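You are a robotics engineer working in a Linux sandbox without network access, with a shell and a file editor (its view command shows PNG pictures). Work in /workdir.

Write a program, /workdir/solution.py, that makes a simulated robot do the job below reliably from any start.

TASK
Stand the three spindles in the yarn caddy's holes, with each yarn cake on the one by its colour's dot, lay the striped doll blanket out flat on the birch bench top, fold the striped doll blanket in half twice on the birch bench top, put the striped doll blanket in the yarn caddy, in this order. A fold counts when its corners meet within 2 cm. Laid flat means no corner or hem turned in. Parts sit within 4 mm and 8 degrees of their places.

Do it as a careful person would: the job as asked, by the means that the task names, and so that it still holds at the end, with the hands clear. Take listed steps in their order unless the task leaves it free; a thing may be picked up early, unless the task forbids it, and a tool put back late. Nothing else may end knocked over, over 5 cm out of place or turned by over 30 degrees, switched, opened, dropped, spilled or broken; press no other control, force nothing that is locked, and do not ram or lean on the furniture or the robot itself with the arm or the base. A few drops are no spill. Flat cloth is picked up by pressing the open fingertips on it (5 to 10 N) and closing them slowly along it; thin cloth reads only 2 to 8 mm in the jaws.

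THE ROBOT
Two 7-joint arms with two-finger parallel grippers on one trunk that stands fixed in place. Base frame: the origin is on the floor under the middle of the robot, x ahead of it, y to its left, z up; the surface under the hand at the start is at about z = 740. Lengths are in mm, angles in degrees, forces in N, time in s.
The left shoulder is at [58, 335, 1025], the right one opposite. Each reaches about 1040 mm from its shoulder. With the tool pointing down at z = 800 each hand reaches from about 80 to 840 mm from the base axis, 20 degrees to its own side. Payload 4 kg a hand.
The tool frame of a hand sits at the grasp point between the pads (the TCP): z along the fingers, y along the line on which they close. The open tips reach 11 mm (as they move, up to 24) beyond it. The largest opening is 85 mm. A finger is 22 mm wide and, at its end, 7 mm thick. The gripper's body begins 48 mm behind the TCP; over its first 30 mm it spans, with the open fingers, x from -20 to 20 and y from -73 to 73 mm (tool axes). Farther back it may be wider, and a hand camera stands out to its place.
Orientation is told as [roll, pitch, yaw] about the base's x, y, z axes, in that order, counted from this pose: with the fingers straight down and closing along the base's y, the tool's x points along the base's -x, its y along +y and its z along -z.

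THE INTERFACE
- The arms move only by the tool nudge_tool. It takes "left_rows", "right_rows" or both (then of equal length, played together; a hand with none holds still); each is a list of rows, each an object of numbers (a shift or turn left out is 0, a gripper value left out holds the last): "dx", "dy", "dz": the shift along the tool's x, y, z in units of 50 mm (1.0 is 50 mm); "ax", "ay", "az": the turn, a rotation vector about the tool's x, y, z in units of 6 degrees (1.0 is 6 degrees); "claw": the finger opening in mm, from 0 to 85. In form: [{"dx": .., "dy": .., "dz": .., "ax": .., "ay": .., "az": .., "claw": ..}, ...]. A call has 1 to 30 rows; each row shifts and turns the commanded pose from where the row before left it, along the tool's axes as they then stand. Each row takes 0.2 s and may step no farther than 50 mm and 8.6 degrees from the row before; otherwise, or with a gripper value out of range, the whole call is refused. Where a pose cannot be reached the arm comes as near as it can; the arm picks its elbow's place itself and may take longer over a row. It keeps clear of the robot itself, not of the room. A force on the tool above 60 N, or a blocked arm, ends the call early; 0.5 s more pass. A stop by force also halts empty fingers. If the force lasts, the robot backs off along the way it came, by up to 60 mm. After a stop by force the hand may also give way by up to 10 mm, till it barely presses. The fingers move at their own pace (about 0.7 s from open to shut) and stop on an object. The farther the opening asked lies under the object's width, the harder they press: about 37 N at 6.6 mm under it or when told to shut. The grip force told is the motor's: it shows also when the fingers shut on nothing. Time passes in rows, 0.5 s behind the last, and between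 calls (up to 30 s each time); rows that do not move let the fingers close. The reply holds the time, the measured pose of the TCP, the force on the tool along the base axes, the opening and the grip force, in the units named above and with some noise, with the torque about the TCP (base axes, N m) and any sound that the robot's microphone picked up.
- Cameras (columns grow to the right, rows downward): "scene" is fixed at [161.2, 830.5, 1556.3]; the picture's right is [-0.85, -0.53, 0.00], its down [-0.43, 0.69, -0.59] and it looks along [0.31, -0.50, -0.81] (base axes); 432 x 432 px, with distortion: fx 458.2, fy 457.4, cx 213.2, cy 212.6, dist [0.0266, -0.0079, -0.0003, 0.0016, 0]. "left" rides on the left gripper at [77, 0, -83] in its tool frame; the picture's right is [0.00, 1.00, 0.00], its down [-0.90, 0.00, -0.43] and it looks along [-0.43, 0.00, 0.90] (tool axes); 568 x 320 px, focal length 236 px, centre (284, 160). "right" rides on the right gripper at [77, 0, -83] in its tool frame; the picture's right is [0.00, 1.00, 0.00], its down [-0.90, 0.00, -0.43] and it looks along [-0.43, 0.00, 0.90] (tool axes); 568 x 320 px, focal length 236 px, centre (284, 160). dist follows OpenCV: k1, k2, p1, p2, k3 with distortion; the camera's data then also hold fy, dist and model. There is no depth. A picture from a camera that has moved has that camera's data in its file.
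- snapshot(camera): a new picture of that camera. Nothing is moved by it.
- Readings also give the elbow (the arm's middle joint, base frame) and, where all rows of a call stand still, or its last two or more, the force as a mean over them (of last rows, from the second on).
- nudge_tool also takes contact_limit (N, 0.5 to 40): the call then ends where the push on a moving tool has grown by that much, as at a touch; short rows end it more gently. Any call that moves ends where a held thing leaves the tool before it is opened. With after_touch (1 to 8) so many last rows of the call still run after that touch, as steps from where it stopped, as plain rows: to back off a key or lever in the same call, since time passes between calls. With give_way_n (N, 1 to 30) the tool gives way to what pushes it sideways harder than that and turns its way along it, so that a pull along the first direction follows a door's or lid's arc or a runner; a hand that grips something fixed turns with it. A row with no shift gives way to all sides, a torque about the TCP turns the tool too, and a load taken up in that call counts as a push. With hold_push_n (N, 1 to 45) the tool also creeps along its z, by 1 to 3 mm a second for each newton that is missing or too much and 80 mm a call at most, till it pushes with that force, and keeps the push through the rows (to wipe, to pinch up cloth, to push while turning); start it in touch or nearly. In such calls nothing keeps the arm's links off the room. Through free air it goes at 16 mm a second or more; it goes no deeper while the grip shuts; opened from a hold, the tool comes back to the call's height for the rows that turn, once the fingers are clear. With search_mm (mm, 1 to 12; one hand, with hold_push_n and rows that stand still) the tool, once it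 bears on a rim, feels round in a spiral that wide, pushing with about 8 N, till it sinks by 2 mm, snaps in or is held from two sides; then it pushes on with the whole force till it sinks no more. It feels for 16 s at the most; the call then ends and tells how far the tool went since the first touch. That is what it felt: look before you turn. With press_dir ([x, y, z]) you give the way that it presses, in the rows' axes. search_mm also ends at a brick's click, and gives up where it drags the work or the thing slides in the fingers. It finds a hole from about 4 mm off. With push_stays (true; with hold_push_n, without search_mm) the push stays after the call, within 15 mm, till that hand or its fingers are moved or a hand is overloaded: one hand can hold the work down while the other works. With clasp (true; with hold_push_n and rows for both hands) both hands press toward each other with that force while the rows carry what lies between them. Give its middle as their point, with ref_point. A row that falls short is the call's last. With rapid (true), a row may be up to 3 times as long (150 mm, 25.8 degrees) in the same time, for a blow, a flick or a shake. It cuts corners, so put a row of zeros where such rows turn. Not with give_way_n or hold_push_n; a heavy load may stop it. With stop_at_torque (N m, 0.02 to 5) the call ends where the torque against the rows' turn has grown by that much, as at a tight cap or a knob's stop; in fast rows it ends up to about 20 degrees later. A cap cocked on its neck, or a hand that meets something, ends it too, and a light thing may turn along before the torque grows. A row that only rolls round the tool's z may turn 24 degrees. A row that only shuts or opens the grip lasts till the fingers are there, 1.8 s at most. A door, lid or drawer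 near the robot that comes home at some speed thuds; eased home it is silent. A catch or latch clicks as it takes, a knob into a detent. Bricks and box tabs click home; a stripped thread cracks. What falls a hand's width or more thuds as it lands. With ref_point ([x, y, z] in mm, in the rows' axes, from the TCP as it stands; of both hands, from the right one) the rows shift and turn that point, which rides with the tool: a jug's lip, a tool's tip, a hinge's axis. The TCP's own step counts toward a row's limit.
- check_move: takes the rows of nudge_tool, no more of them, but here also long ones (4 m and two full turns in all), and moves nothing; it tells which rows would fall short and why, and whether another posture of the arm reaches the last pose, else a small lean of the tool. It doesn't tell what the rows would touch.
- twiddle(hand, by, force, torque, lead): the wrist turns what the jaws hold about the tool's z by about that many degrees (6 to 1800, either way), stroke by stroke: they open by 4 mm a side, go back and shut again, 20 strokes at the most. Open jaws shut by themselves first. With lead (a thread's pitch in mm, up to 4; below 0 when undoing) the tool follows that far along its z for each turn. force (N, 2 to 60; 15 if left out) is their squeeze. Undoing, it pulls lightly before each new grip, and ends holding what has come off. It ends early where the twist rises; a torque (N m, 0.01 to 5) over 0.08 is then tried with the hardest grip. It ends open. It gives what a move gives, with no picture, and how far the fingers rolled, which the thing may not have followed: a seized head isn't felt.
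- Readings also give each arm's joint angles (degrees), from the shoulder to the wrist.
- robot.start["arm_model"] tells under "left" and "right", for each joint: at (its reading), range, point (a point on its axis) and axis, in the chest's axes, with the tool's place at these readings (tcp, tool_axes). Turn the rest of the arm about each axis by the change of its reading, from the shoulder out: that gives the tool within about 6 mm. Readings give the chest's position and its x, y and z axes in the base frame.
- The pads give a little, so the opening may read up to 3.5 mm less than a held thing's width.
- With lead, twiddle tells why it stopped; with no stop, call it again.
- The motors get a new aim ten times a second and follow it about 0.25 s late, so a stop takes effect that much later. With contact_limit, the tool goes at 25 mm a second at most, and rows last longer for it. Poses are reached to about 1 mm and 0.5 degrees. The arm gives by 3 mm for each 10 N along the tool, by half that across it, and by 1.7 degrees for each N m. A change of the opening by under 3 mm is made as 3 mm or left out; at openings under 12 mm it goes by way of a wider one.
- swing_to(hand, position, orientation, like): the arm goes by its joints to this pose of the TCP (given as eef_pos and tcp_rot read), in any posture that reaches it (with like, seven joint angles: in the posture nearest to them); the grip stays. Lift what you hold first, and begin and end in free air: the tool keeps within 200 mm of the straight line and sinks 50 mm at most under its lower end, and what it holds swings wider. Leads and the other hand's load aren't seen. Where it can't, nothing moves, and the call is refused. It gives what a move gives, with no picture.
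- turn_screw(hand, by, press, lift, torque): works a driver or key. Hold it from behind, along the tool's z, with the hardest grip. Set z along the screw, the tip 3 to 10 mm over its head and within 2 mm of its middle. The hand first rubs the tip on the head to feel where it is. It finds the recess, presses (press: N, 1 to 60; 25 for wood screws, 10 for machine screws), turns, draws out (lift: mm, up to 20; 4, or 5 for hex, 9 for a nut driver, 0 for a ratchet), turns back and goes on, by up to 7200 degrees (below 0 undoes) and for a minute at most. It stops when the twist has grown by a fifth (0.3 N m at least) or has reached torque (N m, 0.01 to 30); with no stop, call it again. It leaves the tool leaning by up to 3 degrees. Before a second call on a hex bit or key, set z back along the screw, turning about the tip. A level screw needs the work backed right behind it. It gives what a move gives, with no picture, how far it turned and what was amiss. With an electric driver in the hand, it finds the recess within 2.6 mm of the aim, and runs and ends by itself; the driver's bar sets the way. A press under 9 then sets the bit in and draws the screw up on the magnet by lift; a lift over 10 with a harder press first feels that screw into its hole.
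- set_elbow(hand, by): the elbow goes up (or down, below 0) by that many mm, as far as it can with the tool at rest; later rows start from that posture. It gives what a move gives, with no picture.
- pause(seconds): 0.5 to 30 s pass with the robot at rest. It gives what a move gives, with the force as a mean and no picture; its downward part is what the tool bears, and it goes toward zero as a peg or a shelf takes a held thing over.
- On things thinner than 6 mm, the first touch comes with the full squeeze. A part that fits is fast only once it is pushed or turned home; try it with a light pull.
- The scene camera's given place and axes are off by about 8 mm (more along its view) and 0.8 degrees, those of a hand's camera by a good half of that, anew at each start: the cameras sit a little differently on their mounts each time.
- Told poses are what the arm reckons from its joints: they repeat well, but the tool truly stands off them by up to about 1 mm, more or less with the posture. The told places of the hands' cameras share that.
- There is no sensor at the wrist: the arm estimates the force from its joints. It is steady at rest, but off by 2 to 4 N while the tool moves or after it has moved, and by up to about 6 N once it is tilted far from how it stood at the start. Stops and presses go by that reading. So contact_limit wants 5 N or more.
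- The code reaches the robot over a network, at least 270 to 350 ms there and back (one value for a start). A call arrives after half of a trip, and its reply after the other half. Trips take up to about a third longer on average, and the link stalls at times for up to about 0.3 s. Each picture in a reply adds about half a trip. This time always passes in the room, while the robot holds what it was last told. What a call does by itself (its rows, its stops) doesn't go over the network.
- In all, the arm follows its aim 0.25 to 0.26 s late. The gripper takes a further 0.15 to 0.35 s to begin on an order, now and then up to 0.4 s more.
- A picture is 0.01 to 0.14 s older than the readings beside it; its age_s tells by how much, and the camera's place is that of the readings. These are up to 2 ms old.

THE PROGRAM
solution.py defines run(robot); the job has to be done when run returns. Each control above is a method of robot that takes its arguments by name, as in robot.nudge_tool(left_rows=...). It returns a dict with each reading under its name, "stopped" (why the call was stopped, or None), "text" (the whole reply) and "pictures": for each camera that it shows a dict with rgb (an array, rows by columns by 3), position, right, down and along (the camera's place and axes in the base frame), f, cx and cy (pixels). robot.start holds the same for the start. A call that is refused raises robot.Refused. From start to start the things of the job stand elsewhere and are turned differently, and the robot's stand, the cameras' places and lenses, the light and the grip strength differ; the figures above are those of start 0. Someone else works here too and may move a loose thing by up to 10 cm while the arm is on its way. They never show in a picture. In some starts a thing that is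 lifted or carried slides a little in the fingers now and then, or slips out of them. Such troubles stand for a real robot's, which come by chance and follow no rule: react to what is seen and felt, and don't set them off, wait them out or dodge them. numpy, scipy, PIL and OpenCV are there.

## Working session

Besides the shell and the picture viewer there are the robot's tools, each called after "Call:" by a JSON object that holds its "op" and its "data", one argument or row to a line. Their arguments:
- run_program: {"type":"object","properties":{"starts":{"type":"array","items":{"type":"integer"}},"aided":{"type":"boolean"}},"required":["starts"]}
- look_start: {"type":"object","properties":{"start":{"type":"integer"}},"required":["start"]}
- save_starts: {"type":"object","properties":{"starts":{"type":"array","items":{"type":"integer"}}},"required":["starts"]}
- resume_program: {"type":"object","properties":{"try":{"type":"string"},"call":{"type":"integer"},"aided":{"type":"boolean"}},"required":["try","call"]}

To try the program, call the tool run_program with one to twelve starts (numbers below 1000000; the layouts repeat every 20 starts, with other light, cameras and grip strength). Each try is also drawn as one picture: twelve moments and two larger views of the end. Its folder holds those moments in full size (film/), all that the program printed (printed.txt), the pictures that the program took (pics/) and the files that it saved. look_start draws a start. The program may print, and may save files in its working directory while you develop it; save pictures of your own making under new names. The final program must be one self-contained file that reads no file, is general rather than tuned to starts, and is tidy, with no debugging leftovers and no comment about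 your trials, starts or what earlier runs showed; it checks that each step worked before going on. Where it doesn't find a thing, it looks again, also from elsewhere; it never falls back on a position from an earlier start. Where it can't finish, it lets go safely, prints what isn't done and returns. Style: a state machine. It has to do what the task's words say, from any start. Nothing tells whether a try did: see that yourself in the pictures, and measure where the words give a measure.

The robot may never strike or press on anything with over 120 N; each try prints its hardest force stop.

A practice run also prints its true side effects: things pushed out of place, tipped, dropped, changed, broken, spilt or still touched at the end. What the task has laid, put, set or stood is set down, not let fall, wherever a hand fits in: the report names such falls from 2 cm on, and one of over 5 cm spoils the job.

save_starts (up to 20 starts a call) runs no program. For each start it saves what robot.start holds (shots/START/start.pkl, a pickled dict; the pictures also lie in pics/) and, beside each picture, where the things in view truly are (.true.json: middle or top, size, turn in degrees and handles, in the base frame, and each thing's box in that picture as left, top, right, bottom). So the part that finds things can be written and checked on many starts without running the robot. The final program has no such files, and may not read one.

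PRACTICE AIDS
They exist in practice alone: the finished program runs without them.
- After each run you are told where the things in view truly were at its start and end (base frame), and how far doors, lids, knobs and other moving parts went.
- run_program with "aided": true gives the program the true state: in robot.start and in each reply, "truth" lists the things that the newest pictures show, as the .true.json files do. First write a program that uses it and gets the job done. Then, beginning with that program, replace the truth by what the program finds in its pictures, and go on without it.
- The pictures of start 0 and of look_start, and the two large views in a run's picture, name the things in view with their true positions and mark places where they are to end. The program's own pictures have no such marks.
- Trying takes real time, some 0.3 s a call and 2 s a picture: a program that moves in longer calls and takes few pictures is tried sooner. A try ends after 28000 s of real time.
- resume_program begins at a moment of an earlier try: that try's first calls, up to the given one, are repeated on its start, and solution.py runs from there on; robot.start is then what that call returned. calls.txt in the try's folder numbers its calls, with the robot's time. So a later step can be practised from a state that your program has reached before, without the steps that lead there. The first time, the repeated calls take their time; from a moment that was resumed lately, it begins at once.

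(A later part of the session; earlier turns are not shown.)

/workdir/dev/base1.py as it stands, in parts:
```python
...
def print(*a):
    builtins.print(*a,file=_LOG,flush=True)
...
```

```bash
cd /workdir; cat src/c_parts.py src/d_caddy.py
```

```text
# ---------------------------------------------------------------- spindles and cakes in pictures

SPINDLE_LENGTH, SPINDLE_RADIUS, TENON_LENGTH, TENON_RADIUS = 85.0, 5.5, 19.0, 4.0
SPINDLE_TINT = np.float32([0, -3, 2])
SPINDLE_TOP = BLOCK_TOP + SPINDLE_LENGTH - TENON_LENGTH
CAKE_RADIUS, CAKE_HEIGHT = 27.0, 40.0


def dark_band(profile, widths, play):
    """The dark band near the middle of a profile (0.5 mm a sample) with the sharpest edges: offset and weaker edge."""
    places = (np.arange(len(profile)) - (len(profile) - 1) / 2) * 0.5
    profile = ndimage.grey_opening(profile, 13)
    offset, width = np.meshgrid(np.arange(-play, play + 0.05, 0.1), widths)
    rises = [np.interp(offset + side * (width / 2 + 1.2), places, profile)
             - np.interp(offset + side * (width / 2 - 1.2), places, profile) for side in (1, -1)]
    best = np.unravel_index((rises[0] + rises[1]).argmax(), offset.shape)
    return offset[best], min(rises[0][best], rises[1][best])


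def fit_spindle(view, middle, angle):
    """Refine a lying spindle: its middle and the bearing of its tenon, or None where it is none."""
    shaft, tenon = 2 * SPINDLE_RADIUS + np.arange(0.25, 2.3, 0.25), 2 * TENON_RADIUS + np.arange(0, 1.3, 0.25)
    stations = np.array([-18, -6, 6, 18])
    for play in (5, 2, 1):
        plan = Plan(view, middle, middle[2], 64, 0.5, angle)
        along, across = np.moveaxis((plan.points - middle[:2]) @ plan.axes.T, -1, 0)
        light = np.sqrt(plan.rgb[..., 1] / np.median(plan.rgb[..., 1][(abs(across) < 14) & (abs(along) < 40)]))

        def section(station):
            return light[abs(along[:, 0] - station) < 5].mean(0)

        offsets, edges = np.array([dark_band(section(station), shaft, play) for station in stations]).T
        slide, end_edge = dark_band(light[:, abs(across[0]) < 2.5].mean(1), SPINDLE_LENGTH + np.arange(-1, 10, 0.5),
                                    3 * play)
        slope, offset = np.polyfit(stations, offsets, 1)
        middle, angle = middle + at([slide, offset] @ plan.axes, 0), angle + math.degrees(slope)
    ahead, behind = (dark_band(section(end), tenon, 0.8)[1] - dark_band(section(end), shaft, 0.8)[1] for end in (32, -32))
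    body, beside = (abs(along) < 38) & (abs(across) < 3), (abs(along) < 38) & (abs(abs(across) - 12) < 3)
    red, green, blue = np.median(plan.log[body], 0) - np.percentile(plan.log[beside], 70, axis=0)
    log('   spindle?', middle, round(angle, 1), round(plan.seen[body].mean(), 2), (np.r_[edges, end_edge, ahead, behind, red, green, blue] * 100).astype(int))  #DBG
    if (plan.seen[body].all() and min(end_edge, edges.min()) > 0.06 and abs(ahead - behind) > 0.04
            and green < -0.2 and blue > green and abs(red - green) < 0.3):
        return middle, angle + (180 if behind > ahead else 0)
    return None


def lying_spindles(view, middle, reach, floor_at):
    """Spindles that lie around a point: middle and bearing of the tenon.  floor_at tells the height under a point."""
    level, hits = TRAY_FLOOR + SPINDLE_RADIUS, []
    for angle in range(0, 180, 10):
        plan = Plan(view, middle, level, reach, 1.5, angle)
        tint = cv2.blur(plan.log @ SPINDLE_TINT, (3, 15))
        ridge = (tint - np.maximum(np.roll(tint, 7, 1), np.roll(tint, -7, 1))) * plan.seen
        stretch = np.minimum(ridge, np.minimum(np.roll(ridge, 16, 0), np.roll(ridge, -16, 0)))
        beyond = np.maximum(np.maximum(np.roll(ridge, 38, 0), np.roll(ridge, -38, 0)), 0)
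        score = cv2.blur(stretch - 0.5 * beyond, (1, 9))
        hits += [(float(plan.read(score, place)), place, angle) for place in plan.peaks(score, 0.2, 9, 5)]
    found, tried = [], []
    for _, place, angle in sorted(hits, key=lambda hit: -hit[0]):
        if len(tried) < 10 and all(gap_to_segment(place, *ends) > 7 for ends in tried):
            tried.append((place - 40 * toward(angle), place + 40 * toward(angle)))
            fit = fit_spindle(view, view.on_level(view.pixels(at(place, level)), floor_at(place) + SPINDLE_RADIUS), angle)
            if fit and all(norm(fit[0] - other) > 8 for other, _ in found):
                found.append(fit)
    return found


def yarn_mask(view, colours, kind):
    """Where colours, given as logs, are those of one yarn."""
    red, green, blue = np.moveaxis(colours, -1, 0)
    if kind == 'blue':
        return blue - red > 0.3
    if kind == 'pink':
        return (red - green > 0.25) & (blue > green + 0.03)
    wood = np.percentile((view.log[..., 0] - view.log[..., 2])[view.clear > 0], 65)
    return (red - blue < wood - 0.13) & (abs(red - green) < 0.25) & (blue - red < 0.15)


def cake_core(view, colour, top, play):
    """The middle of an upright cake's top, looked for near a place; None where it is not there."""
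    plan = Plan(view, top, top[2], play + 22, 0.5)
    spot = spot_middle(plan, f'{colour} core', play)
    if spot is None:
        return None
    ring = (abs(np.linalg.norm(plan.points - spot, axis=-1) - 16) < 4) & plan.seen
    share = yarn_mask(view, plan.log[ring], colour).mean()
    log('   cake?', colour, spot, round(share, 2))  #DBG
    return at(spot, top[2]) if share > 0.85 else None


def upright_cake(view, colour, middle, reach, floor_at):
    """The middle of the top of a cake that stands around a point, or None."""
    level = TRAY_FLOOR + CAKE_HEIGHT
    plan = Plan(view, middle, level, reach)
    yarn = plan.ring_mean(yarn_mask(view, plan.log, colour).astype(np.float32), 12, 20)
    for place in plan.peaks(mark_contrast(plan, f'{colour} core') * (yarn > 0.6), 0.25, 12, 4):
        top = cake_core(view, colour, view.on_level(view.pixels(at(place, level)), floor_at(place) + CAKE_HEIGHT), 3)
        if top is not None:
            return top
    return None


def spindle_stands(view, hole):
    """Whether a dark upright shaft shows over a hole."""
    side = at(left_of(unit(hole - view.place[:2])), 0)
    shaft = np.array([at(hole, z) for z in np.arange(BLOCK_TOP + 8, SPINDLE_TOP - 8, 4)])
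    green = view.log[..., 1]
    inside = np.min([view.read(green, shaft + offset * side) for offset in (-3.5, 3.5)], axis=0)
    outside = np.max([view.read(green, shaft + offset * side) for offset in (-9, 9)], axis=0)
    log('   stands?', np.round(outside - inside, 1))  #DBG
    return np.mean(outside - inside > 0.2) > 0.7


def cake_sits(view, hole, colour):
    """Whether a cake of this colour shows round the spindle in a hole."""
    plan = Plan(view, hole, BLOCK_TOP + CAKE_HEIGHT, 24)
    ring = (abs(np.linalg.norm(plan.points - hole, axis=-1) - 17) < 4) & plan.seen
    log('   sits?', colour, ring.sum(), yarn_mask(view, plan.log[ring], colour).mean())  #DBG
    return ring.sum() > 300 and yarn_mask(view, plan.log[ring], colour).mean() > 0.7


def column(middle, radius, low, high):
    """Points on an upright cylinder."""
    count = max(4, round(radius * 0.8))
    return np.array([at(middle[:2] + radius * toward(360 * step / count), z)
                     for step in range(count) for z in np.arange(high, low, -8.0)])


def rod(middle, angle):
    """Points on a lying spindle."""
    return np.array([middle + at(along * toward(angle) + across * toward(angle + 90), 2)
                     for along in np.linspace(-42, 42, 12) for across in (-5, 5)])


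# ---------------------------------------------------------------- setting up the caddy

HAND = 'left'
CADDY_SEARCH = ((450, 500), (450, 250), (600, 700), (300, 700), (650, 400), (450, 0))
PART_SEARCH = ((0, -150), (0, 40), (170, -120), (-170, -120), (0, -330))
SPINDLE_TILT, SPINDLE_OPENING = 10.0, 34.0
CAKE_OPENING = 74.0
LEAST_BENCH_END = 800.0


class Load:
    """A part in the hand: where it was taken, how wide the fingers stood round it, and a point of it in the tool's frame."""

    def __init__(self, caddy, grasp, opening, point):
        self.caddy, self.grasp, self.opening, self.point = caddy, grasp, opening, point

    def way_back(self, caddy):
        """The pose that it was taken in, moved along with the caddy if it came from there."""
        if self.caddy.beyond(self.grasp) > 0:
            return self.grasp
        place = at(caddy.point(*self.caddy.own(self.grasp)), self.grasp[2])
        return pose(place, self.grasp[3] + caddy.angle - self.caddy.angle, *self.grasp[4:])


class CaddyWork:
    """The states that stand the spindles in their holes and put the cakes on them."""

    def __init__(self, body, eyes):
        self.body, self.eyes = body, eyes
        self.caddy = None
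        self.bench_end = LEAST_BENCH_END
        self.spindle_in = [False] * 3
        self.cake_on = [False] * 3
        self.spindles, self.cakes = [], {}
        self.load = None
        self.setbacks = 0

    def undone(self):
        return [step for step, done in (('stand the spindles in the holes', self.spindle_in),
                                        ('put each cake on its spindle', self.cake_on)) if not all(done)]

    def start(self):
        self.body.park('right')
        return self.inspect if self.caddy and self.setbacks % 3 < 2 else self.find

    def let_go(self):
        """Set a part that is still held back down where it came from."""
        body, load = self.body, self.load
        self.setbacks += 1
        body.rise(HAND, max(20, 915 - body.aim[HAND][2]))
        if load and body.opening(HAND) > 5:
            grasp = load.way_back(self.caddy)
            body.travel(HAND, shifted(grasp, 45 * UP), 915)
            body.move({HAND: [grasp]}, pace=5, contact_limit=8)
            body.grip(load.opening, HAND)
            body.rise(HAND, 80)
        self.load = None
        return self.start

    # ---- looking

    def find(self):
        """Find the bench's end, the caddy and, on its marks, how the camera sits."""
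        order = self.caddy.colours if self.caddy else None
        for middle in CADDY_SEARCH:
            view = self.eyes.look_at(HAND, at(middle, BLOCK_TOP), 430, -20)
            self.bench_end = self.body.chain[HAND].wall = max(self.bench_end, bench_end(view))
            caddy = find_caddy(view, middle, 380, order)
            if caddy:
                break
        else:
            raise Setback('the caddy does not show')
        sightings, aside = [], 20 * (self.setbacks % 2)
        for twist, distance in ((135, 200), (70, 250), (-70, 200), (-135, 250)):
            view = self.eyes.look_at(HAND, at(caddy.point(0, -18), BLOCK_TOP), distance + aside, twist + aside)
            seen = find_caddy(view, caddy.origin, 160, order)
            if seen:
                sightings.append((view, read_marks(view, seen)))
        if sum(len(marks) >= (3 if order else 4) for _, marks in sightings) < 3:
            raise Setback("the caddy's marks do not show well")
        self.eyes.align([view for view, _ in sightings])
        caddy, mount, miss = fit_caddy(caddy, sightings, np.zeros(6))
        log('caddy', caddy.origin, round(caddy.angle, 1), 'mount', mount, 'miss %.2f' % miss, 'offset', self.eyes.offset)  #DBG
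        log('wall', self.bench_end)  #DBG
        if miss > 0.6:
            raise Setback('the views of the caddy disagree')
        self.caddy, self.eyes.mount[HAND] = caddy, mount
        return self.inspect

    def track(self, view):
        """Follow the caddy, should it have been moved.  Returns whether its marks show."""
        for afresh in (False, True):
            guess = find_caddy(view, self.caddy.origin, 240, self.caddy.colours) if afresh else self.caddy
            marks = read_marks(view, guess) if guess else []
            if len(marks) < 3:
                continue
            caddy, _, miss = fit_caddy(guess, [(view, marks)])
            moved = max(norm(caddy.hole(index) - self.caddy.hole(index)) for index in range(3))
            log('   track', afresh, len(marks), 'moved %.1f miss %.2f' % (moved, miss))  #DBG
            if miss < 1.5:
                self.caddy = caddy if moved > 3 else self.caddy
                return True
        log('   track FAILED')  #DBG
        return False

    def stands_still(self, goal):
        """Look, on the loaded hand's way to a pose, whether the caddy stands where it did."""
        before, twist = self.caddy, wrap(self.body.chain[HAND].twist(goal))
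        for distance, turn in ((310, 0), (400, 60), (400, 120)):
            view = self.eyes.look_at(HAND, at(before.point(0, -25), BLOCK_TOP), distance,
                                     twist - math.copysign(turn, twist), loaded=True)
            if self.track(view):
                return self.caddy is before
        raise Setback('the caddy does not show')

    def locate(self):
        """A view of the whole caddy, wherever it now stands."""
        for _ in range(3):
            before = self.caddy
            view = self.eyes.look_at(HAND, at(before.point(0, -125), TRAY_FLOOR), 390)
            if not self.track(view):
                self.find()
            elif norm(self.caddy.origin - before.origin) < 40:
                return view
        raise Setback('the caddy does not show')

    def inspect(self):
        """See what is in place, find the loose parts and choose what comes next."""
        view = self.locate()
        for index, colour in enumerate(self.caddy.colours):
            hole = self.caddy.hole(index)
            self.cake_on[index] = self.spindle_in[index] and cake_sits(view, hole, colour)
            bare = spot_middle(Plan(view, hole, BLOCK_TOP, 19, 0.5), 'hole', 3) is not None
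            log('   hole', index, 'memory', self.spindle_in[index], 'bare', bare, 'stands', spindle_stands(view, hole), 'cake', self.cake_on[index])  #DBG
            self.spindle_in[index] = (self.cake_on[index] or spindle_stands(view, hole)
                                      or self.spindle_in[index] and not bare)
        if all(self.cake_on):
            self.spindles, self.cakes = [], {}
            return None
        for count, own in enumerate(PART_SEARCH):
            middle = self.caddy.point(*own)
            if count:
                view = self.eyes.look_at(HAND, at(middle, TRAY_FLOOR), 360, (-90, 90)[(count + self.setbacks) % 2])
            self.find_parts(view, middle)
            if self.cakes if all(self.spindle_in) else self.spindles:
                return self.pick_cake if all(self.spindle_in) else self.pick_spindle
        raise Setback('a spindle or cake does not show')

    def find_parts(self, view, middle):
        floor_at = self.caddy.floor_at
        self.spindles = [] if all(self.spindle_in) else lying_spindles(view, middle, 260, floor_at)
        tops = {colour: upright_cake(view, colour, middle, 260, floor_at)
                for colour, done in zip(self.caddy.colours, self.cake_on) if not done}
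        self.cakes = {colour: top for colour, top in tops.items() if top is not None}
        log('parts', len(self.spindles), list(self.cakes))  #DBG

    def obstacles(self, without=None):
        """Points on the caddy and on the things in and around it, but for the thing at one place."""
        things = [(top, column(top, CAKE_RADIUS, top[2] - CAKE_HEIGHT, top[2])) for top in self.cakes.values()]
        things += [(middle, rod(middle, angle)) for middle, angle in self.spindles]
        for index in range(3):
            hole = self.caddy.hole(index)
            if self.spindle_in[index]:
                things.append((hole, column(hole, SPINDLE_RADIUS, BLOCK_TOP, SPINDLE_TOP)))
            if self.cake_on[index]:
                things.append((hole, column(hole, CAKE_RADIUS, BLOCK_TOP, BLOCK_TOP + CAKE_HEIGHT)))
        kept = [points for place, points in things if without is None or norm(place[:2] - without[:2]) > 6]
        return np.vstack([self.caddy.solid(), *kept])

    def seat(self, goal):
        """Lower what is held until it bears; where that is on a rim, feel round for the way in."""
        body = self.body
        bears = body.move({HAND: [shifted(goal, -10 * UP)]}, pace=2.5, contact_limit=8)
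        if bears and body.measured(HAND)[2] > goal[2] + 2:
            body.feel_in(HAND, -UP)
        log('   seat', bears and bears[:60], (body.measured(HAND) - goal)[:3])  #DBG
        if not -6 < body.measured(HAND)[2] - goal[2] < 8:
            raise Setback('a part does not go home')

    # ---- spindles

    @staticmethod
    def spindle_grasp(middle, angle, roll):
        """The pose that takes a lying spindle near its head, and the place of its tenon's end in the tool's frame."""
        axis = at(toward(angle), 0)
        lowest = np.array([11.0, 0.0, tip_reach(2 * SPINDLE_RADIUS)])
        over_lowest = (SPINDLE_RADIUS - 0.6 - abs(roll) / 5) * UP @ axes_of(pose(middle, 0, -SPINDLE_TILT))
        tool = holding(lowest + over_lowest, middle - 34 * axis, angle + 180, -SPINDLE_TILT, roll)
        return tool, (middle + SPINDLE_LENGTH / 2 * axis - tool[:3]) @ axes_of(tool)

    def choose_spindle(self):
        """The lying spindle, and the hand's roll about it, that leave the arm and the hand the most room."""
        choices = []
        for (middle, angle), roll in itertools.product(self.spindles, (0, 6, -6, 12, -12)):
            grasp, _ = self.spindle_grasp(middle, angle, roll)
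            room = hand_clearance(grasp, SPINDLE_OPENING, self.obstacles(middle))
            ease = self.body.chain[HAND].ease(grasp)
            if room > 1 and ease > 1:
                choices.append((min(room, 8) + min(ease, 8) + ease / 8 - abs(roll) / 2, middle, angle, roll))
        if not choices:
            raise Setback('no spindle can be taken')
        return max(choices, key=lambda choice: choice[0])[1:]

    def choose_hole(self, end):
        """The next hole, in the order that leaves the most room for all of them, and the heading to come with."""
        chain, points = self.body.chain[HAND], self.obstacles()
        empty = [index for index in range(3) if not self.spindle_in[index]]
        shafts = {index: column(self.caddy.hole(index), SPINDLE_RADIUS, BLOCK_TOP, SPINDLE_TOP) for index in empty}
        ways = []
        for index, heading in itertools.product(empty, range(0, 360, 10)):
            seat = holding(end, at(self.caddy.hole(index), BLOCK_TOP - TENON_LENGTH), heading, 90 - SPINDLE_TILT)
            room = hand_clearance(seat, SPINDLE_OPENING, points)
            ease = min(chain.ease(seat), chain.ease(at_height(seat, 915))) if room > 3 else 0
            if ease > 3:
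                beside = {other: hand_clearance(seat, SPINDLE_OPENING, shafts[other]) for other in empty}
                ways.append((index, heading, min(ease, 22) - abs(wrap(chain.twist(seat))) / 60, room, beside))

        def best(index, earlier):
            rooms = [min([room, *(beside[other] for other in earlier)]) for *_, room, beside in ways]
            return max([(way[2] + min(room, 12), way[1]) for way, room in zip(ways, rooms)
                        if way[0] == index and room > 3], default=(-99, None))

        def worth(order):
            scores = [best(index, order[:count])[0] for count, index in enumerate(order)]
            return min(scores) + sum(scores) / 10

        order = max(itertools.permutations(empty), key=worth)
        log('   holes', order, [best(index, order[:count]) for count, index in enumerate(order)])  #DBG
        heading = best(order[0], ())[1]
        if heading is None:
            raise Setback('no hole can be reached with a spindle')
        return order[0], heading

    def pick_spindle(self):
        body = self.body
        middle, angle, roll = self.choose_spindle()
        grasp, _ = self.spindle_grasp(middle, angle, roll)
        body.travel(HAND, shifted(grasp, at(35 * toward(angle), 80)), opening=85)
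        fit = fit_spindle(self.eyes.look(HAND), middle, angle)
        if fit is None or abs(wrap(fit[1] - angle)) > 10:
            raise Setback('the spindle is not where it was seen')
        grasp, end = self.spindle_grasp(*fit, roll)
        self.spindles = [spindle for spindle in self.spindles if spindle[0] is not middle]
        self.take(Load(self.caddy, grasp, SPINDLE_OPENING, end), 0, 2 * SPINDLE_RADIUS)
        return self.stand_spindle

    def take(self, load, squeeze, width):
        """Go down round a part, shut the fingers to an opening, lift it, and see that something that wide is held."""
        body = self.body
        body.go(HAND, np.r_[shifted(load.grasp, 42 * UP), load.opening])
        body.go(HAND, shifted(load.grasp, 5 * UP), contact_limit=12)
        body.settle(HAND, load.grasp)
        body.grip(squeeze, HAND)
        self.load = load
        body.go(HAND, shifted(load.grasp, 50 * UP))
        if abs(body.opening(HAND) - width + 0.5) > 3:
            raise Setback('the fingers do not hold the part')

    def stand_spindle(self):
        body, end = self.body, self.load.point
        index, heading = self.choose_hole(end)

        def over_hole(height):
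            return holding(end, at(self.caddy.hole(index), BLOCK_TOP + height), heading, 90 - SPINDLE_TILT)

        if not self.stands_still(over_hole(0)):
            return self.stand_spindle
        body.travel(HAND, over_hole(78), 915)
        body.go(HAND, over_hole(14))
        body.settle(HAND, over_hole(10))
        self.eyes.look(HAND)  #DBG
        self.seat(over_hole(-TENON_LENGTH))
        body.grip(SPINDLE_OPENING, HAND)
        self.load = None
        body.go(HAND, over_hole(30))
        self.spindle_in[index] = True
        return self.inspect

    # ---- cakes

    def ways_to_hold(self, top, tilt):
        """Headings at which the hand fits round a cake with its top at a place: their worth, twist and heading."""
        chain, points = self.body.chain[HAND], self.obstacles(top)
        for heading in range(0, 360, 15):
            tool = pose(top - 5 * UP, heading, tilt)
            room = hand_clearance(tool, CAKE_OPENING, points)
            ease = min(chain.ease(tool), chain.ease(at_height(tool, 910))) if room > 2 else 0
            if ease > 3:
                yield min(ease, 16) + 2 * min(room, 8), wrap(chain.twist(tool)), heading

    def choose_cake(self):
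        """The next cake's hole, and the tilt and heading to take it with that leave the most room at both ends."""
        twist = self.body.chain[HAND].twist(self.body.aim[HAND])
        for index, colour in enumerate(self.caddy.colours):
            plans, goal = [], at(self.caddy.hole(index), BLOCK_TOP + CAKE_HEIGHT)
            for tilt in (0, -12, 12, -24) if colour in self.cakes else ():
                for take, put in itertools.product(self.ways_to_hold(self.cakes[colour], tilt), self.ways_to_hold(goal, tilt)):
                    turns = abs(take[1] - twist) / 40 + abs(put[1] - take[1]) / 15
                    plans.append((take[0] + put[0] - turns - abs(tilt) / 2, tilt, take[2]))
                if plans and max(plans)[0] > 54:
                    break
            if plans:
                log('   cake plan', index, max(plans))  #DBG
                return index, *max(plans)[1:]
        raise Setback('no cake can be taken')

    def pick_cake(self):
        index, tilt, heading = self.choose_cake()
        colour = self.caddy.colours[index]
        top = self.cakes.pop(colour)
        self.body.travel(HAND, pose(top + at(-35 * toward(heading), 75), heading, tilt), opening=85)
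        top = cake_core(self.eyes.look(HAND), colour, top, 8)
        if top is None:
            raise Setback('the cake is not where it was seen')
        grasp = pose(top - 5 * UP, heading, tilt)
        self.take(Load(self.caddy, grasp, CAKE_OPENING, 5 * UP @ axes_of(grasp)), 40, 2 * CAKE_RADIUS)
        return functools.partial(self.thread_cake, index)

    def thread_cake(self, index):
        body, load = self.body, self.load
        tilt, twist = load.grasp[4], wrap(body.chain[HAND].twist(load.grasp))
        ways = list(self.ways_to_hold(at(self.caddy.hole(index), BLOCK_TOP + CAKE_HEIGHT), tilt))
        if not ways:
            raise Setback('the spindle cannot be reached with a cake')
        heading = max(ways, key=lambda way: way[0] - abs(way[1] - twist) / 15)[2]

        def over_hole(bottom):
            return holding(load.point, at(self.caddy.hole(index), bottom + CAKE_HEIGHT), heading, tilt)

        if not self.stands_still(over_hole(BLOCK_TOP)):
            return functools.partial(self.thread_cake, index)
        body.travel(HAND, over_hole(SPINDLE_TOP + 14))
        body.settle(HAND, over_hole(SPINDLE_TOP + 10))
        self.eyes.look(HAND)  #DBG
        self.seat(over_hole(BLOCK_TOP))
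        body.grip(CAKE_OPENING, HAND)
        self.load = None
        body.go(HAND, over_hole(SPINDLE_TOP))
        return self.inspect
```

```bash
cd /workdir; cat src/z_dev.py; for f in dev/mk.sh dev/final.sh dev/rep.sh dev/lg.sh dev/ed.py dev/fv.py dev/pics.py dev/r5.py dev/r0.py; do echo "## $f"; cat $f; done; ls; ls runs | tail -30
```

```text
# ======== development only
import time as _time, pickle as _pickle, builtins as _b
np.set_printoptions(precision=1, suppress=True, linewidth=220)
ELBOW = False
_LOG = open('log.txt', 'w')
def log(*a):
    _b.print(*a, file=_LOG, flush=True)
class _Proxy:
    def __init__(s, r):
        s._r = r; s.Refused = r.Refused; s.start = dict(r.start); s.n = 0; s.t0 = _time.time(); s.last = r.start; s.truth = r.start.get('truth'); s.shots = []
        if 'left_eef_pos' not in s.start: s.start.update(r.pause(seconds=0.5)); s.last = s.start
        s.start.setdefault('arm_model', _ARM); s.start.setdefault('chest position', [0, 0, 1024.7])
    def __getattr__(s, name):
        def call(**kw):
            t = _time.time()
            try: out = getattr(s._r, name)(**kw)
            except s._r.Refused as e:
                log('   !! refused', name, str(e)[:200]); raise
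            s.n += 1
            if 'truth' in out: s.truth = out['truth']
            if 'left_eef_pos' in out:
                s.last = out
                hs = [h for h in HANDS if h + '_rows' in kw or kw.get('hand') == h] or ['left']
                for h in hs:
                    ax = Rotation.from_euler('xyz', out[h + '_tcp_rot'], degrees=True).as_matrix() @ TOLD_ZERO
                    log('   #%d %s %s' % (s.n, name[:5], h[0]), pose_from(out[h + '_eef_pos'], ax), 'F', np.array(out[h + '_force']), 'o', out[h + '_opening'], round(out[h + '_finger_force']),
                        'q', np.round(out[h + '_joint angles']).astype(int), *(['E', np.round(out[h + '_elbow']).astype(int)] if ELBOW else []), 't%.0f/%.0f' % (out['t'], _time.time() - s.t0), (out['stopped'] or '')[:150], 'SHORT ' + ' '.join(l[:260] for l in out['text'].split('\n') if 'out of reach' in l) if 'out of reach' in out['text'] else '',
                        *[l[:200] for l in out['text'].split('\n') if 'sound' in l.lower() or 'heard' in l.lower()])
            elif name == 'snapshot':
                log('   #%d snap %s' % (s.n, kw['camera']))
                c = kw['camera']
                s.shots.append(dict(n=s.n, camera=c, truth=out.get('truth'), **{k: s.last.get(c + '_' + k) for k in ('eef_pos', 'tcp_rot', 'opening')}))
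                _pickle.dump(s.shots, open('shots.pkl', 'wb'))
            return out
        return call
_run = run
def run(robot):
    global PX
    PX = _Proxy(robot)
    try: _run(PX)
    except Exception:
        import traceback; log(traceback.format_exc()); _b.print(traceback.format_exc()[-600:])
def truth(name):
    return [t if 'blanket' in name else (t['centre'], t['yaw'], t['tilt']) for t in (PX.truth or []) if t['name'] == name and 'centre' in t]
_ARM = {'left': {'at': [-17.81, 12.12, 21.39, 85.73, -4.41, 82.93, -140.68], 'range': [[-175.0, 175.0], [-126.0, 126.0], [-175.0, 175.0], [2.0, 145.0], [-175.0, 175.0], [-117.0, 117.0], [-175.0, 175.0]], 'point': [[60.0, 330.0, -128.4], [58.4, 335.1, 0.0], [98.5, 354.7, 205.7], [144.5, 363.3, 410.9], [308.6, 489.3, 384.9], [390.0, 555.8, 372.0], [390.2, 555.8, 204.5]], 'axis': [[0.0, 0.0, -1.0], [-0.3058, 0.9521, 0.0], [0.1999, 0.0642, 0.9777], [-0.6243, 0.7774, 0.0766], [0.7679, 0.6287, -0.1223], [-0.6335, 0.7738, 0.0003], [0.0004, 0.0007, -1.0]], 'slides': [False, False, False, False, False, False, False], 'tcp': [390.3, 555.9, 62.5], 'tool_axes': [[-1.0, 0.0003, -0.0004], [0.0003, 1.0, 0.0007], [0.0004, 0.0007, -1.0]]}, 'right': {'at': [53.64, 29.46, 1.87, 76.62, -0.92, 74.01, 128.25], 'range': [[-175.0, 175.0], [-126.0, 126.0], [-175.0, 175.0], [2.0, 145.0], [-175.0, 175.0], [-117.0, 117.0], [-175.0, 175.0]], 'point': [[60.0, -330.0, -128.4], [64.3, -333.2, 0.0], [130.8, -253.7, 183.2], [187.1, -166.4, 366.3], [306.1, -5.2, 308.5], [369.0, 74.8, 279.2], [368.8, 74.7, 111.7]], 'axis': [[0.0, 0.0, 1.0], [-0.8053, 0.5928, 0.0], [-0.2915, -0.396, -0.8707], [-0.788, 0.6154, -0.0161], [-0.595, -0.7546, 0.2767], [-0.7854, 0.619, -0.0007], [0.0002, 0.0014, 1.0]], 'slides': [False, False, False, False, False, False, False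], 'tcp': [368.8, 74.5, -30.3], 'tool_axes': [[-1.0, -0.0002, 0.0002], [-0.0002, 1.0, -0.0014], [-0.0002, -0.0014, -1.0]]}}
## dev/mk.sh
cat src/[a-w]_*.py dev/lay.py dev/$1 src/z_dev.py > solution.py; python3 -m py_compile solution.py
## dev/final.sh
#!/bin/bash
cd /workdir; cat src/[a-w]_*.py | grep -v '#DBG$' > solution.py; python3 -m py_compile solution.py; grep -n 'log(\|corners(' solution.py | grep -v 'np.log\|def corners\|\.corners(' 
## dev/rep.sh
#!/bin/bash
for d in "$@"; do dev/seqs.sh $d | cut -c1-260; sed '/STATE survey/,$d' $d/log.txt | grep '^SETBACK\|^Trace' | cut -c1-150 | uniq -c; python3 dev/fs.py $d | tr -d ',' | sed -E 's/[0-9]+_start[0-9]+//g' | cut -c1-330; python3 dev/st.py $d 2>/dev/null | cut -c9- | uniq; done
## dev/lg.sh
#!/bin/bash
# usage: lg.sh rundir [grep -v pattern]
sed -e 's/\.0\b//g' -e 's/  */ /g' -e 's/\[ /[/g' -e 's/ \]/]/g' -e 's/array//g' -e 's/np.float64//g' -e 's/\(\.[0-9][0-9]\)[0-9]*/\1/g' $1/log.txt | grep -v "${2:-snap\|spindle?\|cake?}" | cut -c1-${W:-200}
## dev/ed.py
def sub(f,a,b,n=1):
    f={'A':'src/a_core.py','B':'src/b_view.py','C':'src/c_parts.py','D':'src/d_caddy.py','E':'src/e_cloth.py','F':'src/f_blanket.py','G':'src/g_job.py'}.get(f,f)
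    s=open(f).read(); assert s.count(a)>=1,(f,a); open(f,'w').write(s.replace(a,b) if n==0 else s.replace(a,b,n))
def cut(f,a,b,new):
    f={'A':'src/a_core.py','B':'src/b_view.py','C':'src/c_parts.py','D':'src/d_caddy.py','E':'src/e_cloth.py','F':'src/f_blanket.py','G':'src/g_job.py'}.get(f,f)
    s=open(f).read(); i=s.index(a); j=s.index(b,i) if b else len(s); open(f,'w').write(s[:i]+new+s[j:])
## dev/fv.py
exec(open('/workdir/dev/bl.py').read())
# usage: fv.py STATE run[:k]...  views after the k-th time of a state
ims=[]
for a in sys.argv[2:]:
    r,*k=a.split(':'); k=int(k[0]) if k else 0
    run='/workdir/runs/'+r; vs={v.n:v for v in views(run)}; st=None; got=[]
    for l in open(run+'/log.txt'):
        m=re.match(r'   #(\d+) snap',l)
        if m: last=int(m.group(1))
        if l.startswith('STATE') and 'survey' not in l: st=l.split()[1]
        if l.startswith('survey') and st==sys.argv[1]: got.append((last,[float(x) for x in re.findall(r'-?\d+\.?\d*',l[:l.index(']')])])); st=None
    n,c=got[k]; v=vs[n]
    p=Plan(v,np.array(c),752,175,1.0); im=p.rgb.astype(np.uint8).copy()
    for j,q in enumerate(v.C): cv2.circle(im,px(p,v.on_level(v.pixels(q),752)),2,(0,255,0) if j<2 else (0,0,0),-1)
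    im=im[::-1,::-1].copy(); cv2.putText(im,a[9:]+' #%d'%n,(3,12),0,.45,(255,255,255)); ims.append(im)
tile(ims,cols=4)
## dev/pics.py
import sys,glob
from PIL import Image
a,b,cols=map(int,sys.argv[1:4]); fs=[f for d in sys.argv[4:] for f in sorted(glob.glob(d+'/pics/*.png'))[a:b]]; ims=[Image.open(f).crop((84,0,484,320)).resize((350,280)) for f in fs]
W=Image.new('RGB',(350*cols,280*((len(ims)+cols-1)//cols)))
for k,im in enumerate(ims): W.paste(im,((k%cols)*350,(k//cols)*280))
W.save('/workdir/tmp/m.png')
## dev/r5.py
STARTS = [0, 1, 2, 3, 4, 5, 6, 7, 8, 11, 13, 17]
def run(robot):
    global FIRST_FOLD_WAY, SECOND_FOLD_WAY, PACKET_BITE
    body = Body(robot); eyes = Eyes(body); work = CaddyWork(body, eyes); bw = BlanketWork(body, eyes, work)
    k = STARTS.index(layout())
    f1 = (1, 1.6, 0)[k % 3]; f2 = (1, 0.7)[k // 6]
    FIRST_FOLD_WAY = [(a, b, c * f1) for a, b, c in FIRST_FOLD_WAY]; SECOND_FOLD_WAY = [(a, b, c * f2) for a, b, c in SECOND_FOLD_WAY]
    kind = ('now', 'bite54', 'pivot', 'bite54pivot')[k % 4]
    log('KIND', f1, f2, kind)
    body.park('right'); work.find()
    state = bw.survey; n = 0
    while state != bw.stow and n < 12:
        log('STATE', state.__name__); n += 1
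        try: state = state()
        except Setback as e:
            log('SETBACK', e); state = bw.let_go
    if state != bw.stow: return
    C0 = corners('first'); order = np.argsort(C0[:, 2]); c = bw.corners
    if 'bite54' in kind: PACKET_BITE = 54.0
    for j in range(2):
        inward = unit(c[1].sum(0) - c[0].sum(0)); corner = min(c[0], key=lambda corner: corner @ left_of(inward))
        def rel(tag):
            C = corners(tag); R = np.c_[(C[order, :2] - corner) @ np.array([left_of(inward), inward]).T, C[order, 2] - 740]
            D = np.linalg.norm(R[:, None] - R[None], axis=2); D2 = np.linalg.norm(R[:, None, :2] - R[None, :, :2], axis=2)
            log('REL', kind, tag, R.round().astype(int).tolist(), '%.0f/%.0f' % (D.max(), D2.max()))
        rel('before')
        try:
            take = bw.packet_nip(corner, inward, 1, BENCH); d = PACKET_BITE - 46
            bw.pinch([take]); rel('pinched')
            body.go('left', *take.along([(a + d, b) for a, b in LIFT_WAY]), pace=25)
            way = take.along([(a + d, b) for a, b in STOW_WAY])
            body.travel('left', pose([460, 330, 1010], 0, 0, way[0][5]), CARRY_HEIGHT, pace=25)
            body.travel('left', way[0], CARRY_HEIGHT, pace=25)
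            eyes.look('left'); rel('carried')
            body.go('left', *way[1:], pace=25); bw.way_down = {}
            if 'pivot' in kind:
                y = axes_of(body.aim['left'])[:, 1] * -take.side
                body.go('left', *[np.r_[shifted(body.aim['left'], y * (o - 12) / 2), o] for o in (20, 30, 40, 50, 50)])
                body.go('left', shifted(body.aim['left'], at(-32 * inward, 12)), shifted(body.aim['left'], at(-32 * inward, 100)), pace=25)
            else:
                body.grip(STOW_OPENING, 'left')
                body.go('left', *[np.r_[stop, 50] for stop in take.along(LEAVE_WAY)], pace=25)
        except Setback as e:
            log('SETBACK', e); bw.let_go()
        bw.stripes = bw.look(bw.place); bw.stripes.rough = None; bw.stripes.corners(QUARTERED); rel('after')
        c = bw.stripes.rough
        if c is None: break
        bw.place = c.mean((0, 1))
## dev/r0.py
__pycache__
dev
pics
runs
shots
solution.py
src
start0
tmp
040_start110
041_start110
042_start110
043_start110
044_start110
045_start110
046_start200
046_start201
046_start202
046_start203
046_start204
046_start205
046_start206
046_start207
046_start208
046_start211
046_start213
046_start217
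047_start220
047_start221
047_start222
047_start223
047_start224
047_start225
047_start226
047_start227
047_start228
047_start229
047_start230
047_start231
```

```bash
cd /workdir; W=200 dev/lg.sh runs/047_start229 'snap\|spindle?\|cake?\|stands?\|nudge\|hole \|set_e' | head -120
```

```text
STATE start
STATE find
caddy [355.6 286.8] -175 mount [-1. -2.1 4.8 -0.5 0.4 0.2] miss 0.15 offset [1. 0.2 0.]
wall 890
STATE inspect
 track False 4 moved 0.3 miss 0.14
parts 3 ['blue', 'pink', 'cream']
STATE pick_spindle
STATE stand_spindle
 holes (0, 1, 2) [((22.65), 90), ((19.41), 100), ((16.44), 110)]
 track False 4 moved 0.9 miss 0.15
 seat stopped in row 15 (left hand): the force on the tool changed [-0.6 -1.3 0.5]
STATE inspect
 track False 3 moved 0.6 miss 0.11
 sits? blue 840 0
parts 2 ['blue', 'pink', 'cream']
STATE pick_spindle
STATE stand_spindle
 holes (1, 2) [((19.41), 100), ((16.44), 110)]
 track False 3 moved 0.9 miss 0.18
 seat stopped in row 16 (left hand): the force on the tool changed [-0.5 -0.7 -1.3]
STATE inspect
 track True 3 moved 65.8 miss 2.06
 track FAILED
caddy [369.3 357.5] -169.4 mount [-0.8 -1.4 22.6 -0.3 0.4 0.] miss 2.37 offset [0.8 0.2 0.]
wall 890
SETBACK the views of the caddy disagree
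STATE let_go
STATE start
STATE inspect
 track True 5 moved 60.1 miss 2.85
 track FAILED
caddy [367.5 357.1] -170.9 mount [3.3 -7.5 25. -1.6 -0.6 0.6] miss 20.36 offset [1. 0.3 0.]
wall 890
SETBACK the views of the caddy disagree
STATE let_go
STATE start
STATE find
caddy [365.3 356.2] -170.1 mount [2.8 -0.6 27.2 -0. -0.9 -0.5] miss 11.51 offset [1.3 0.2 0.]
wall 890
SETBACK the views of the caddy disagree
STATE let_go
STATE start
STATE inspect
 track False 3 moved 0.1 miss 0.09
 sits? blue 840 0
 sits? pink 840 0
parts 1 ['blue', 'pink', 'cream']
STATE pick_spindle
SETBACK the spindle is not where it was seen
STATE let_go
STATE start
STATE inspect
 track False 3 moved 0.8 miss 0.10
 sits? blue 840 0
 sits? pink 840 0
parts 1 ['blue', 'pink', 'cream']
STATE pick_spindle
SETBACK the spindle is not where it was seen
STATE let_go
STATE start
STATE find
caddy [367.6 357.5] -170.4 mount [2.6 -1.6 24.8 -0. -0.4 -0.1] miss 18.82 offset [0.9 0.1 0.]
wall 890
SETBACK the views of the caddy disagree
STATE let_go
STATE start
STATE inspect
 track False 3 moved 0.7 miss 0.10
 sits? blue 840 0
 sits? pink 840 0
parts 1 ['blue', 'pink', 'cream']
STATE pick_spindle
STATE stand_spindle
 holes (2,) [((16.47), 110)]
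 track FAILED
 track FAILED
 track True 3 moved 78 miss 2.16
 track FAILED
SETBACK the caddy does not show
STATE let_go
STATE start
STATE inspect
 track False 3 moved 0.9 miss 0.06
 sits? blue 840 0
 sits? pink 840 0
parts 1 ['blue', 'pink', 'cream']
STATE pick_spindle
SETBACK the spindle is not where it was seen
STATE let_go
STATE start
STATE find
caddy [369. 358.4] -170 mount [2. 1.4 21.9 0.4 -0.3 0.1] miss 2.25 offset [1. 0.1 0.]
wall 890
SETBACK the views of the caddy disagree
STATE let_go
STATE start
STATE inspect
 track False 3 moved 0.7 miss 0.11
 sits? blue 840 0
 sits? pink 840 0
parts 1 ['blue', 'pink', 'cream']
STATE pick_spindle
STATE stand_spindle
 holes (2,) [((16.47), 110)]
 track True 3 moved 114.3 miss 2.07
 track FAILED
 track True 3 moved 103.3 miss 1.11
STATE stand_spindle
 holes (2,) [((15.40), 240)]
 track True 3 moved 49.8 miss 1.48
STATE stand_spindle
 holes (2,) [((15.64), 120)]
 track FAILED
 track True 3 moved 64.1 miss 2.53
 track FAILED
 track False 3 moved 10.6 miss 2.77
 track True 3 moved 38.7 miss 0.83
STATE stand_spindle
 holes (2,) [((16.45), 240)]
```

```bash
cd /workdir; ls runs/047_start229 runs/047_start229/pics | head -30; python3 - <<'E'
import glob
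from PIL import Image
fs=sorted(glob.glob('/workdir/runs/047_start229/pics/*left.png'))
print(len(fs)); print([f[-20:] for f in fs[:24]])
ims=[Image.open(f) for f in fs[13:19]]
W=Image.new('RGB',(568*2,320*3))
for k,im in enumerate(ims): W.paste(im,((k%2)*568,(k//2)*320))
W.save('/workdir/tmp/m.png')
E
```

```text
runs/047_start229:
calls.txt
film
film.png
log.txt
pics
printed.txt
shots.pkl
solution.py

runs/047_start229/pics:
000_left.json
000_left.png
000_right.json
000_right.png
000_scene.json
000_scene.png
005_left.json
005_left.png
008_left.json
008_left.png
010_left.json
010_left.png
016_left.json
016_left.png
018_left.json
018_left.png
021_left.json
021_left.png
024_left.json
199
['29/pics/000_left.png', '29/pics/005_left.png', '29/pics/008_left.png', '29/pics/010_left.png', '29/pics/016_left.png', '29/pics/018_left.png', '29/pics/021_left.png', '29/pics/024_left.png', '29/pics/034_left.png', '29/pics/039_left.png', '29/pics/046_left.png', '29/pics/050_left.png', '29/pics/060_left.png', '29/pics/065_left.png', '29/pics/072_left.png', '29/pics/074_left.png', '29/pics/077_left.png', '29/pics/080_left.png', '29/pics/085_left.png', '29/pics/087_left.png', '29/pics/091_left.png', '29/pics/093_left.png', '29/pics/096_left.png', '29/pics/098_left.png']
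```

View /workdir/tmp/m.png

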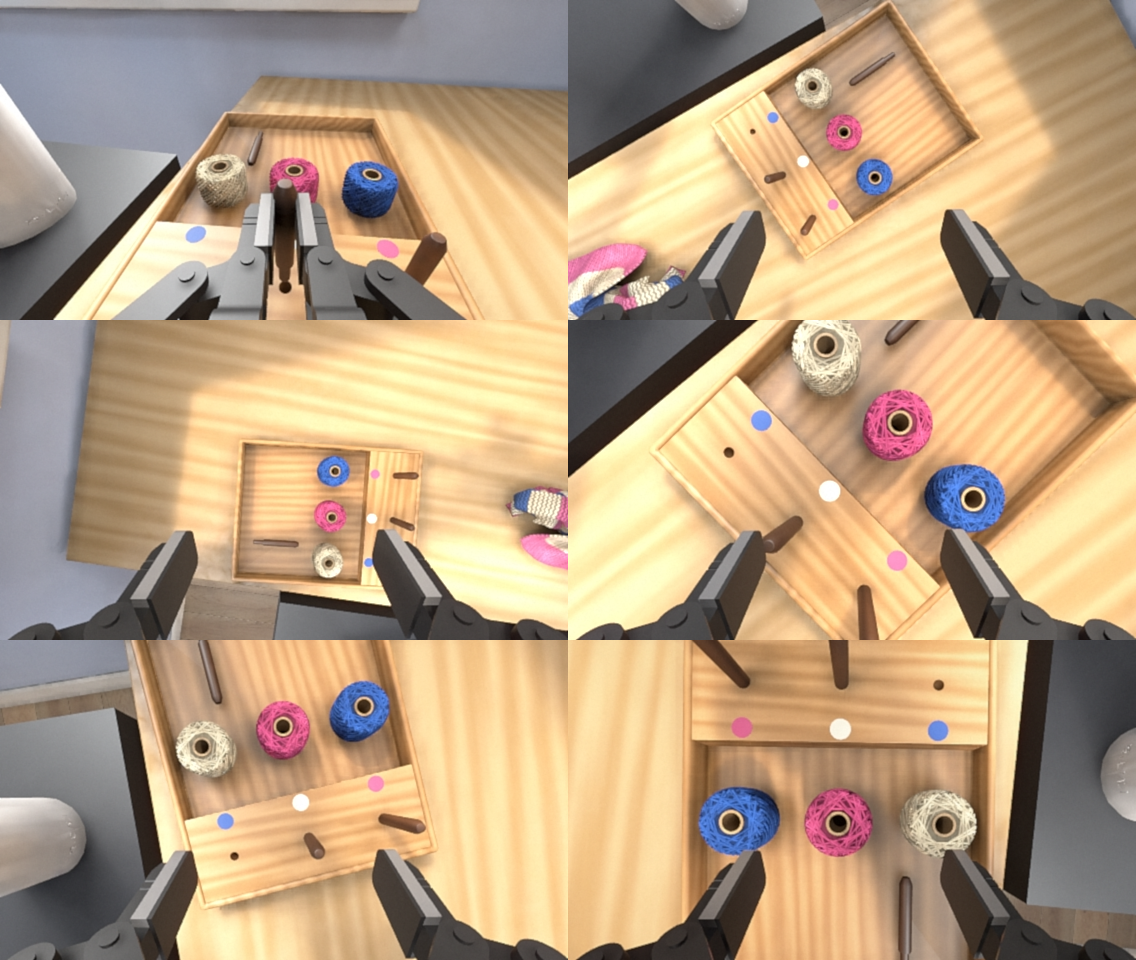

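```bash
cd /workdir; cat dev/bl.py | head -40; cat dev/st.py; cat dev/lay.py; for d in runs/047_*; do python3 dev/st.py $d 2>/dev/null | cut -c9- | uniq; done
```

```text
exec(open('/workdir/dev/off.py').read())
import re
def mount_of(run):
    l=[x for x in open(run+'/log.txt') if x.startswith('caddy ')][-1]
    nums=lambda s:[float(x) for x in re.findall(r'-?\d+\.?\d*',s)]
    a=nums(l[:l.index('mount')]); m=np.array(nums(l[l.index('mount'):l.index('miss')])); o=np.array(nums(l[l.index('offset'):]))
    return Caddy(a[:2],a[2],('pink','cream','blue')),m,o
def views(run):
    caddy,m,o=mount_of(run); vs=load(run,{'left':m,'right':np.zeros(6)})
    for v in vs:
        v.told_place-=o; v.correct(m); v.caddy=caddy
        t=[t for t in (v.truth or []) if 'blanket' in t['name']]; v.C=np.array(t[0]['own_corners']) if t else None; v.t=t[0] if t else None
    return vs
def px(plan,p,k=1): 
    c=(np.asarray(p)[:2]-plan.points[0,0])@plan.axes.T/plan.scale*k
    return int(round(c[1])),int(round(c[0]))
import sys,re,json,numpy as np
def C(l): return np.array(json.loads(l[l.index('[['):l.index(']]')+2]),float)
def sp(P):
    D=P[:,None]-P[None]; return '%.0f/%.0f'%(np.linalg.norm(D,axis=2).max(),np.linalg.norm(D[...,:2],axis=2).max())
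for d in sys.argv[1:]:
    L=open(d+'/log.txt').read().split('\n'); last=None; cad=0
    for i,l in enumerate(L):
        if l.startswith('caddy '): cad=float(l.split(']')[1].split()[0])
        if l.startswith('CLOTH  [['): last=C(l)
        if l.startswith('SHAPE 3'): q=C(l); n=(q[2]+q[3]-q[0]-q[1]); n/=np.linalg.norm(n); before=last; o=np.argsort(before[:,2])
        if 'stow plan' in l: a=np.radians(cad+float(l.split()[4])); n2=np.array([np.cos(a),np.sin(a)])
        if l.startswith('STOWED'):
            def rel(P,n,g):
                R=np.c_[(P[o,:2]-P[o,:2].mean(0))@np.array([[-n[1],n[0]],n]).T,P[o,2]-g]
                return ' '.join('(%3d %3d %2d)'%tuple(r) for r in R.round())+' '+sp(P)
            print(d[9:],rel(before,n,740),' -> ',rel(last,n2,746),l.split()[1])
_LAY = np.array([[402.0, 552.0], [523.0, 506.0], [507.0, 618.0], [451.0, 430.0], [543.0, 541.0], [446.0, 404.0], [443.0, 621.0], [497.0, 607.0], [487.0, 428.0], [346.0, 404.0], [477.0, 448.0], [390.0, 425.0], [385.0, 526.0], [484.0, 517.0], [458.0, 474.0], [498.0, 452.0], [479.0, 493.0], [472.0, 537.0], [440.0, 425.0], [440.0, 475.0]])
def layout():
    c = [t for t in PX.start['truth'] if t['name'] == 'yarn caddy' and 'centre' in t][0]['centre']
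    return int(np.linalg.norm(_LAY - c[:2], axis=1).argmin())
def corners(tag=''):
    t = truth('striped doll blanket')
    if not t:
        log('CLOTH', tag, 'unseen'); return None
    t = t[0]; C = np.array(t['own_corners'])
    D = np.linalg.norm(C[:, None] - C[None], axis=2); D2 = np.linalg.norm(C[:, None, :2] - C[None, :, :2], axis=2)
    log('CLOTH', tag, C.astype(int).tolist(), 'open', t['lies_open'], 'top', t['top_z'], 'spread %.1f/%.1f' % (D.max(), D2.max()))
    return C
def variant():
    import os
    for k in range(100):
        try:
            os.rename('/workdir/tmp/q/%02d' % k, '/workdir/tmp/q/done%02d' % k)
        except OSError:
            continue
        text = open('/workdir/tmp/q/done%02d' % k).read(); log('VARIANT', text.strip()); print('VARIANT', text.strip()); exec(text, globals()); return
    print('no variant')
def resumed(robot, origin, angle, mount, offset, shape, place):
    body = Body(robot); eyes = Eyes(body); cw = CaddyWork(body, eyes); bw = BlanketWork(body, eyes, cw)
    cw.caddy = Caddy(origin, angle, ('pink', 'cream', 'blue')); cw.spindle_in = [True] * 3; cw.cake_on = [True] * 3
    eyes.mount['left'] = np.array(mount); eyes.offset = np.array(offset); bw.shape = shape; bw.place = np.array(place, float)
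    return body, eyes, cw, bw
def stack(tag):
    C = corners(tag); C = C[np.argsort(C[:, 2])]; log('STACK', tag, (C[1:] - C[0]).astype(int).tolist())
    D = C[:, None] - C[None]; print('STACK', tag, (C[1:] - C[0]).astype(int).tolist(), '%.0f/%.0f' % (np.linalg.norm(D, axis=2).max(), np.linalg.norm(D[..., :2], axis=2).max()))
 (  3  -2  3) ( -5  -2  8) ( -5   1 13) (  8   2 18) 17/14  ->  (  3  10  2) ( -5  -5  3) ( -6  -3  8) (  9  -2 16) 19/17 True
 (  4  -2  3) (  5   0  8) (-11   1 10) (  3   0 18) 17/16  ->  (  5  -2  2) (  7  -1  7) (-12   1  5) (  0   2 16) 19/19 True
 (  9  -5  3) (  2  -6  9) (-10   0 10) ( -1  10 19) 24/20  ->  ( 15   0  3) ( -1  -4  3) (-12   1  3) ( -2   3 21) 27/27 True
 (  4  -2  3) (  1  -3  8) ( -7   1 11) (  3   4 21) 19/11  ->  (  7   6  3) (  0  -5  3) ( -7  -1  3) ( -1   0 19) 19/16 True
 (  2  -6  3) ( -3  -1  7) ( -4   4 13) (  5   3 20) 19/11  ->  ( 12  -1  3) ( -4  -5 23) ( -7   0 30) ( -2   7 44) 44/19 True
 (  2  -3  3) ( -3  -2  8) ( -6  -2 13) (  6   6 19) 19/14  ->  (  3  -3  3) ( -4   2  3) ( -3  -2  7) (  4   2 20) 18/9 True
 (  3 -12  3) ( -2  27 13) ( -3 -11 13) (  2  -3 24) 40/39  ->  (  4  10  2) ( -5   3  8) (  0 -10  6) (  1  -2 29) 30/20 True
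 (  4  -1  3) (  2  -2  8) ( -9   1 15) (  3   2 19) 18/14  ->  ( 25   7  2) ( -1  -2  7) (-18  -3 11) ( -7  -2 23) 45/44 False
 (  6  -7  3) ( -3  -1  8) ( -4   1 13) (  1   8 20) 24/16  ->  (  6   7  2) ( -6  -5  3) ( -2  -2 12) (  2   0 24) 23/16 True
 ( -2  -2  3) ( -5  -2  9) ( -3   3 14) ( 11   0 19) 21/16  ->  (  8   1  3) (-11   1  3) ( -5  -1  9) (  8   0 20) 25/19 True
```

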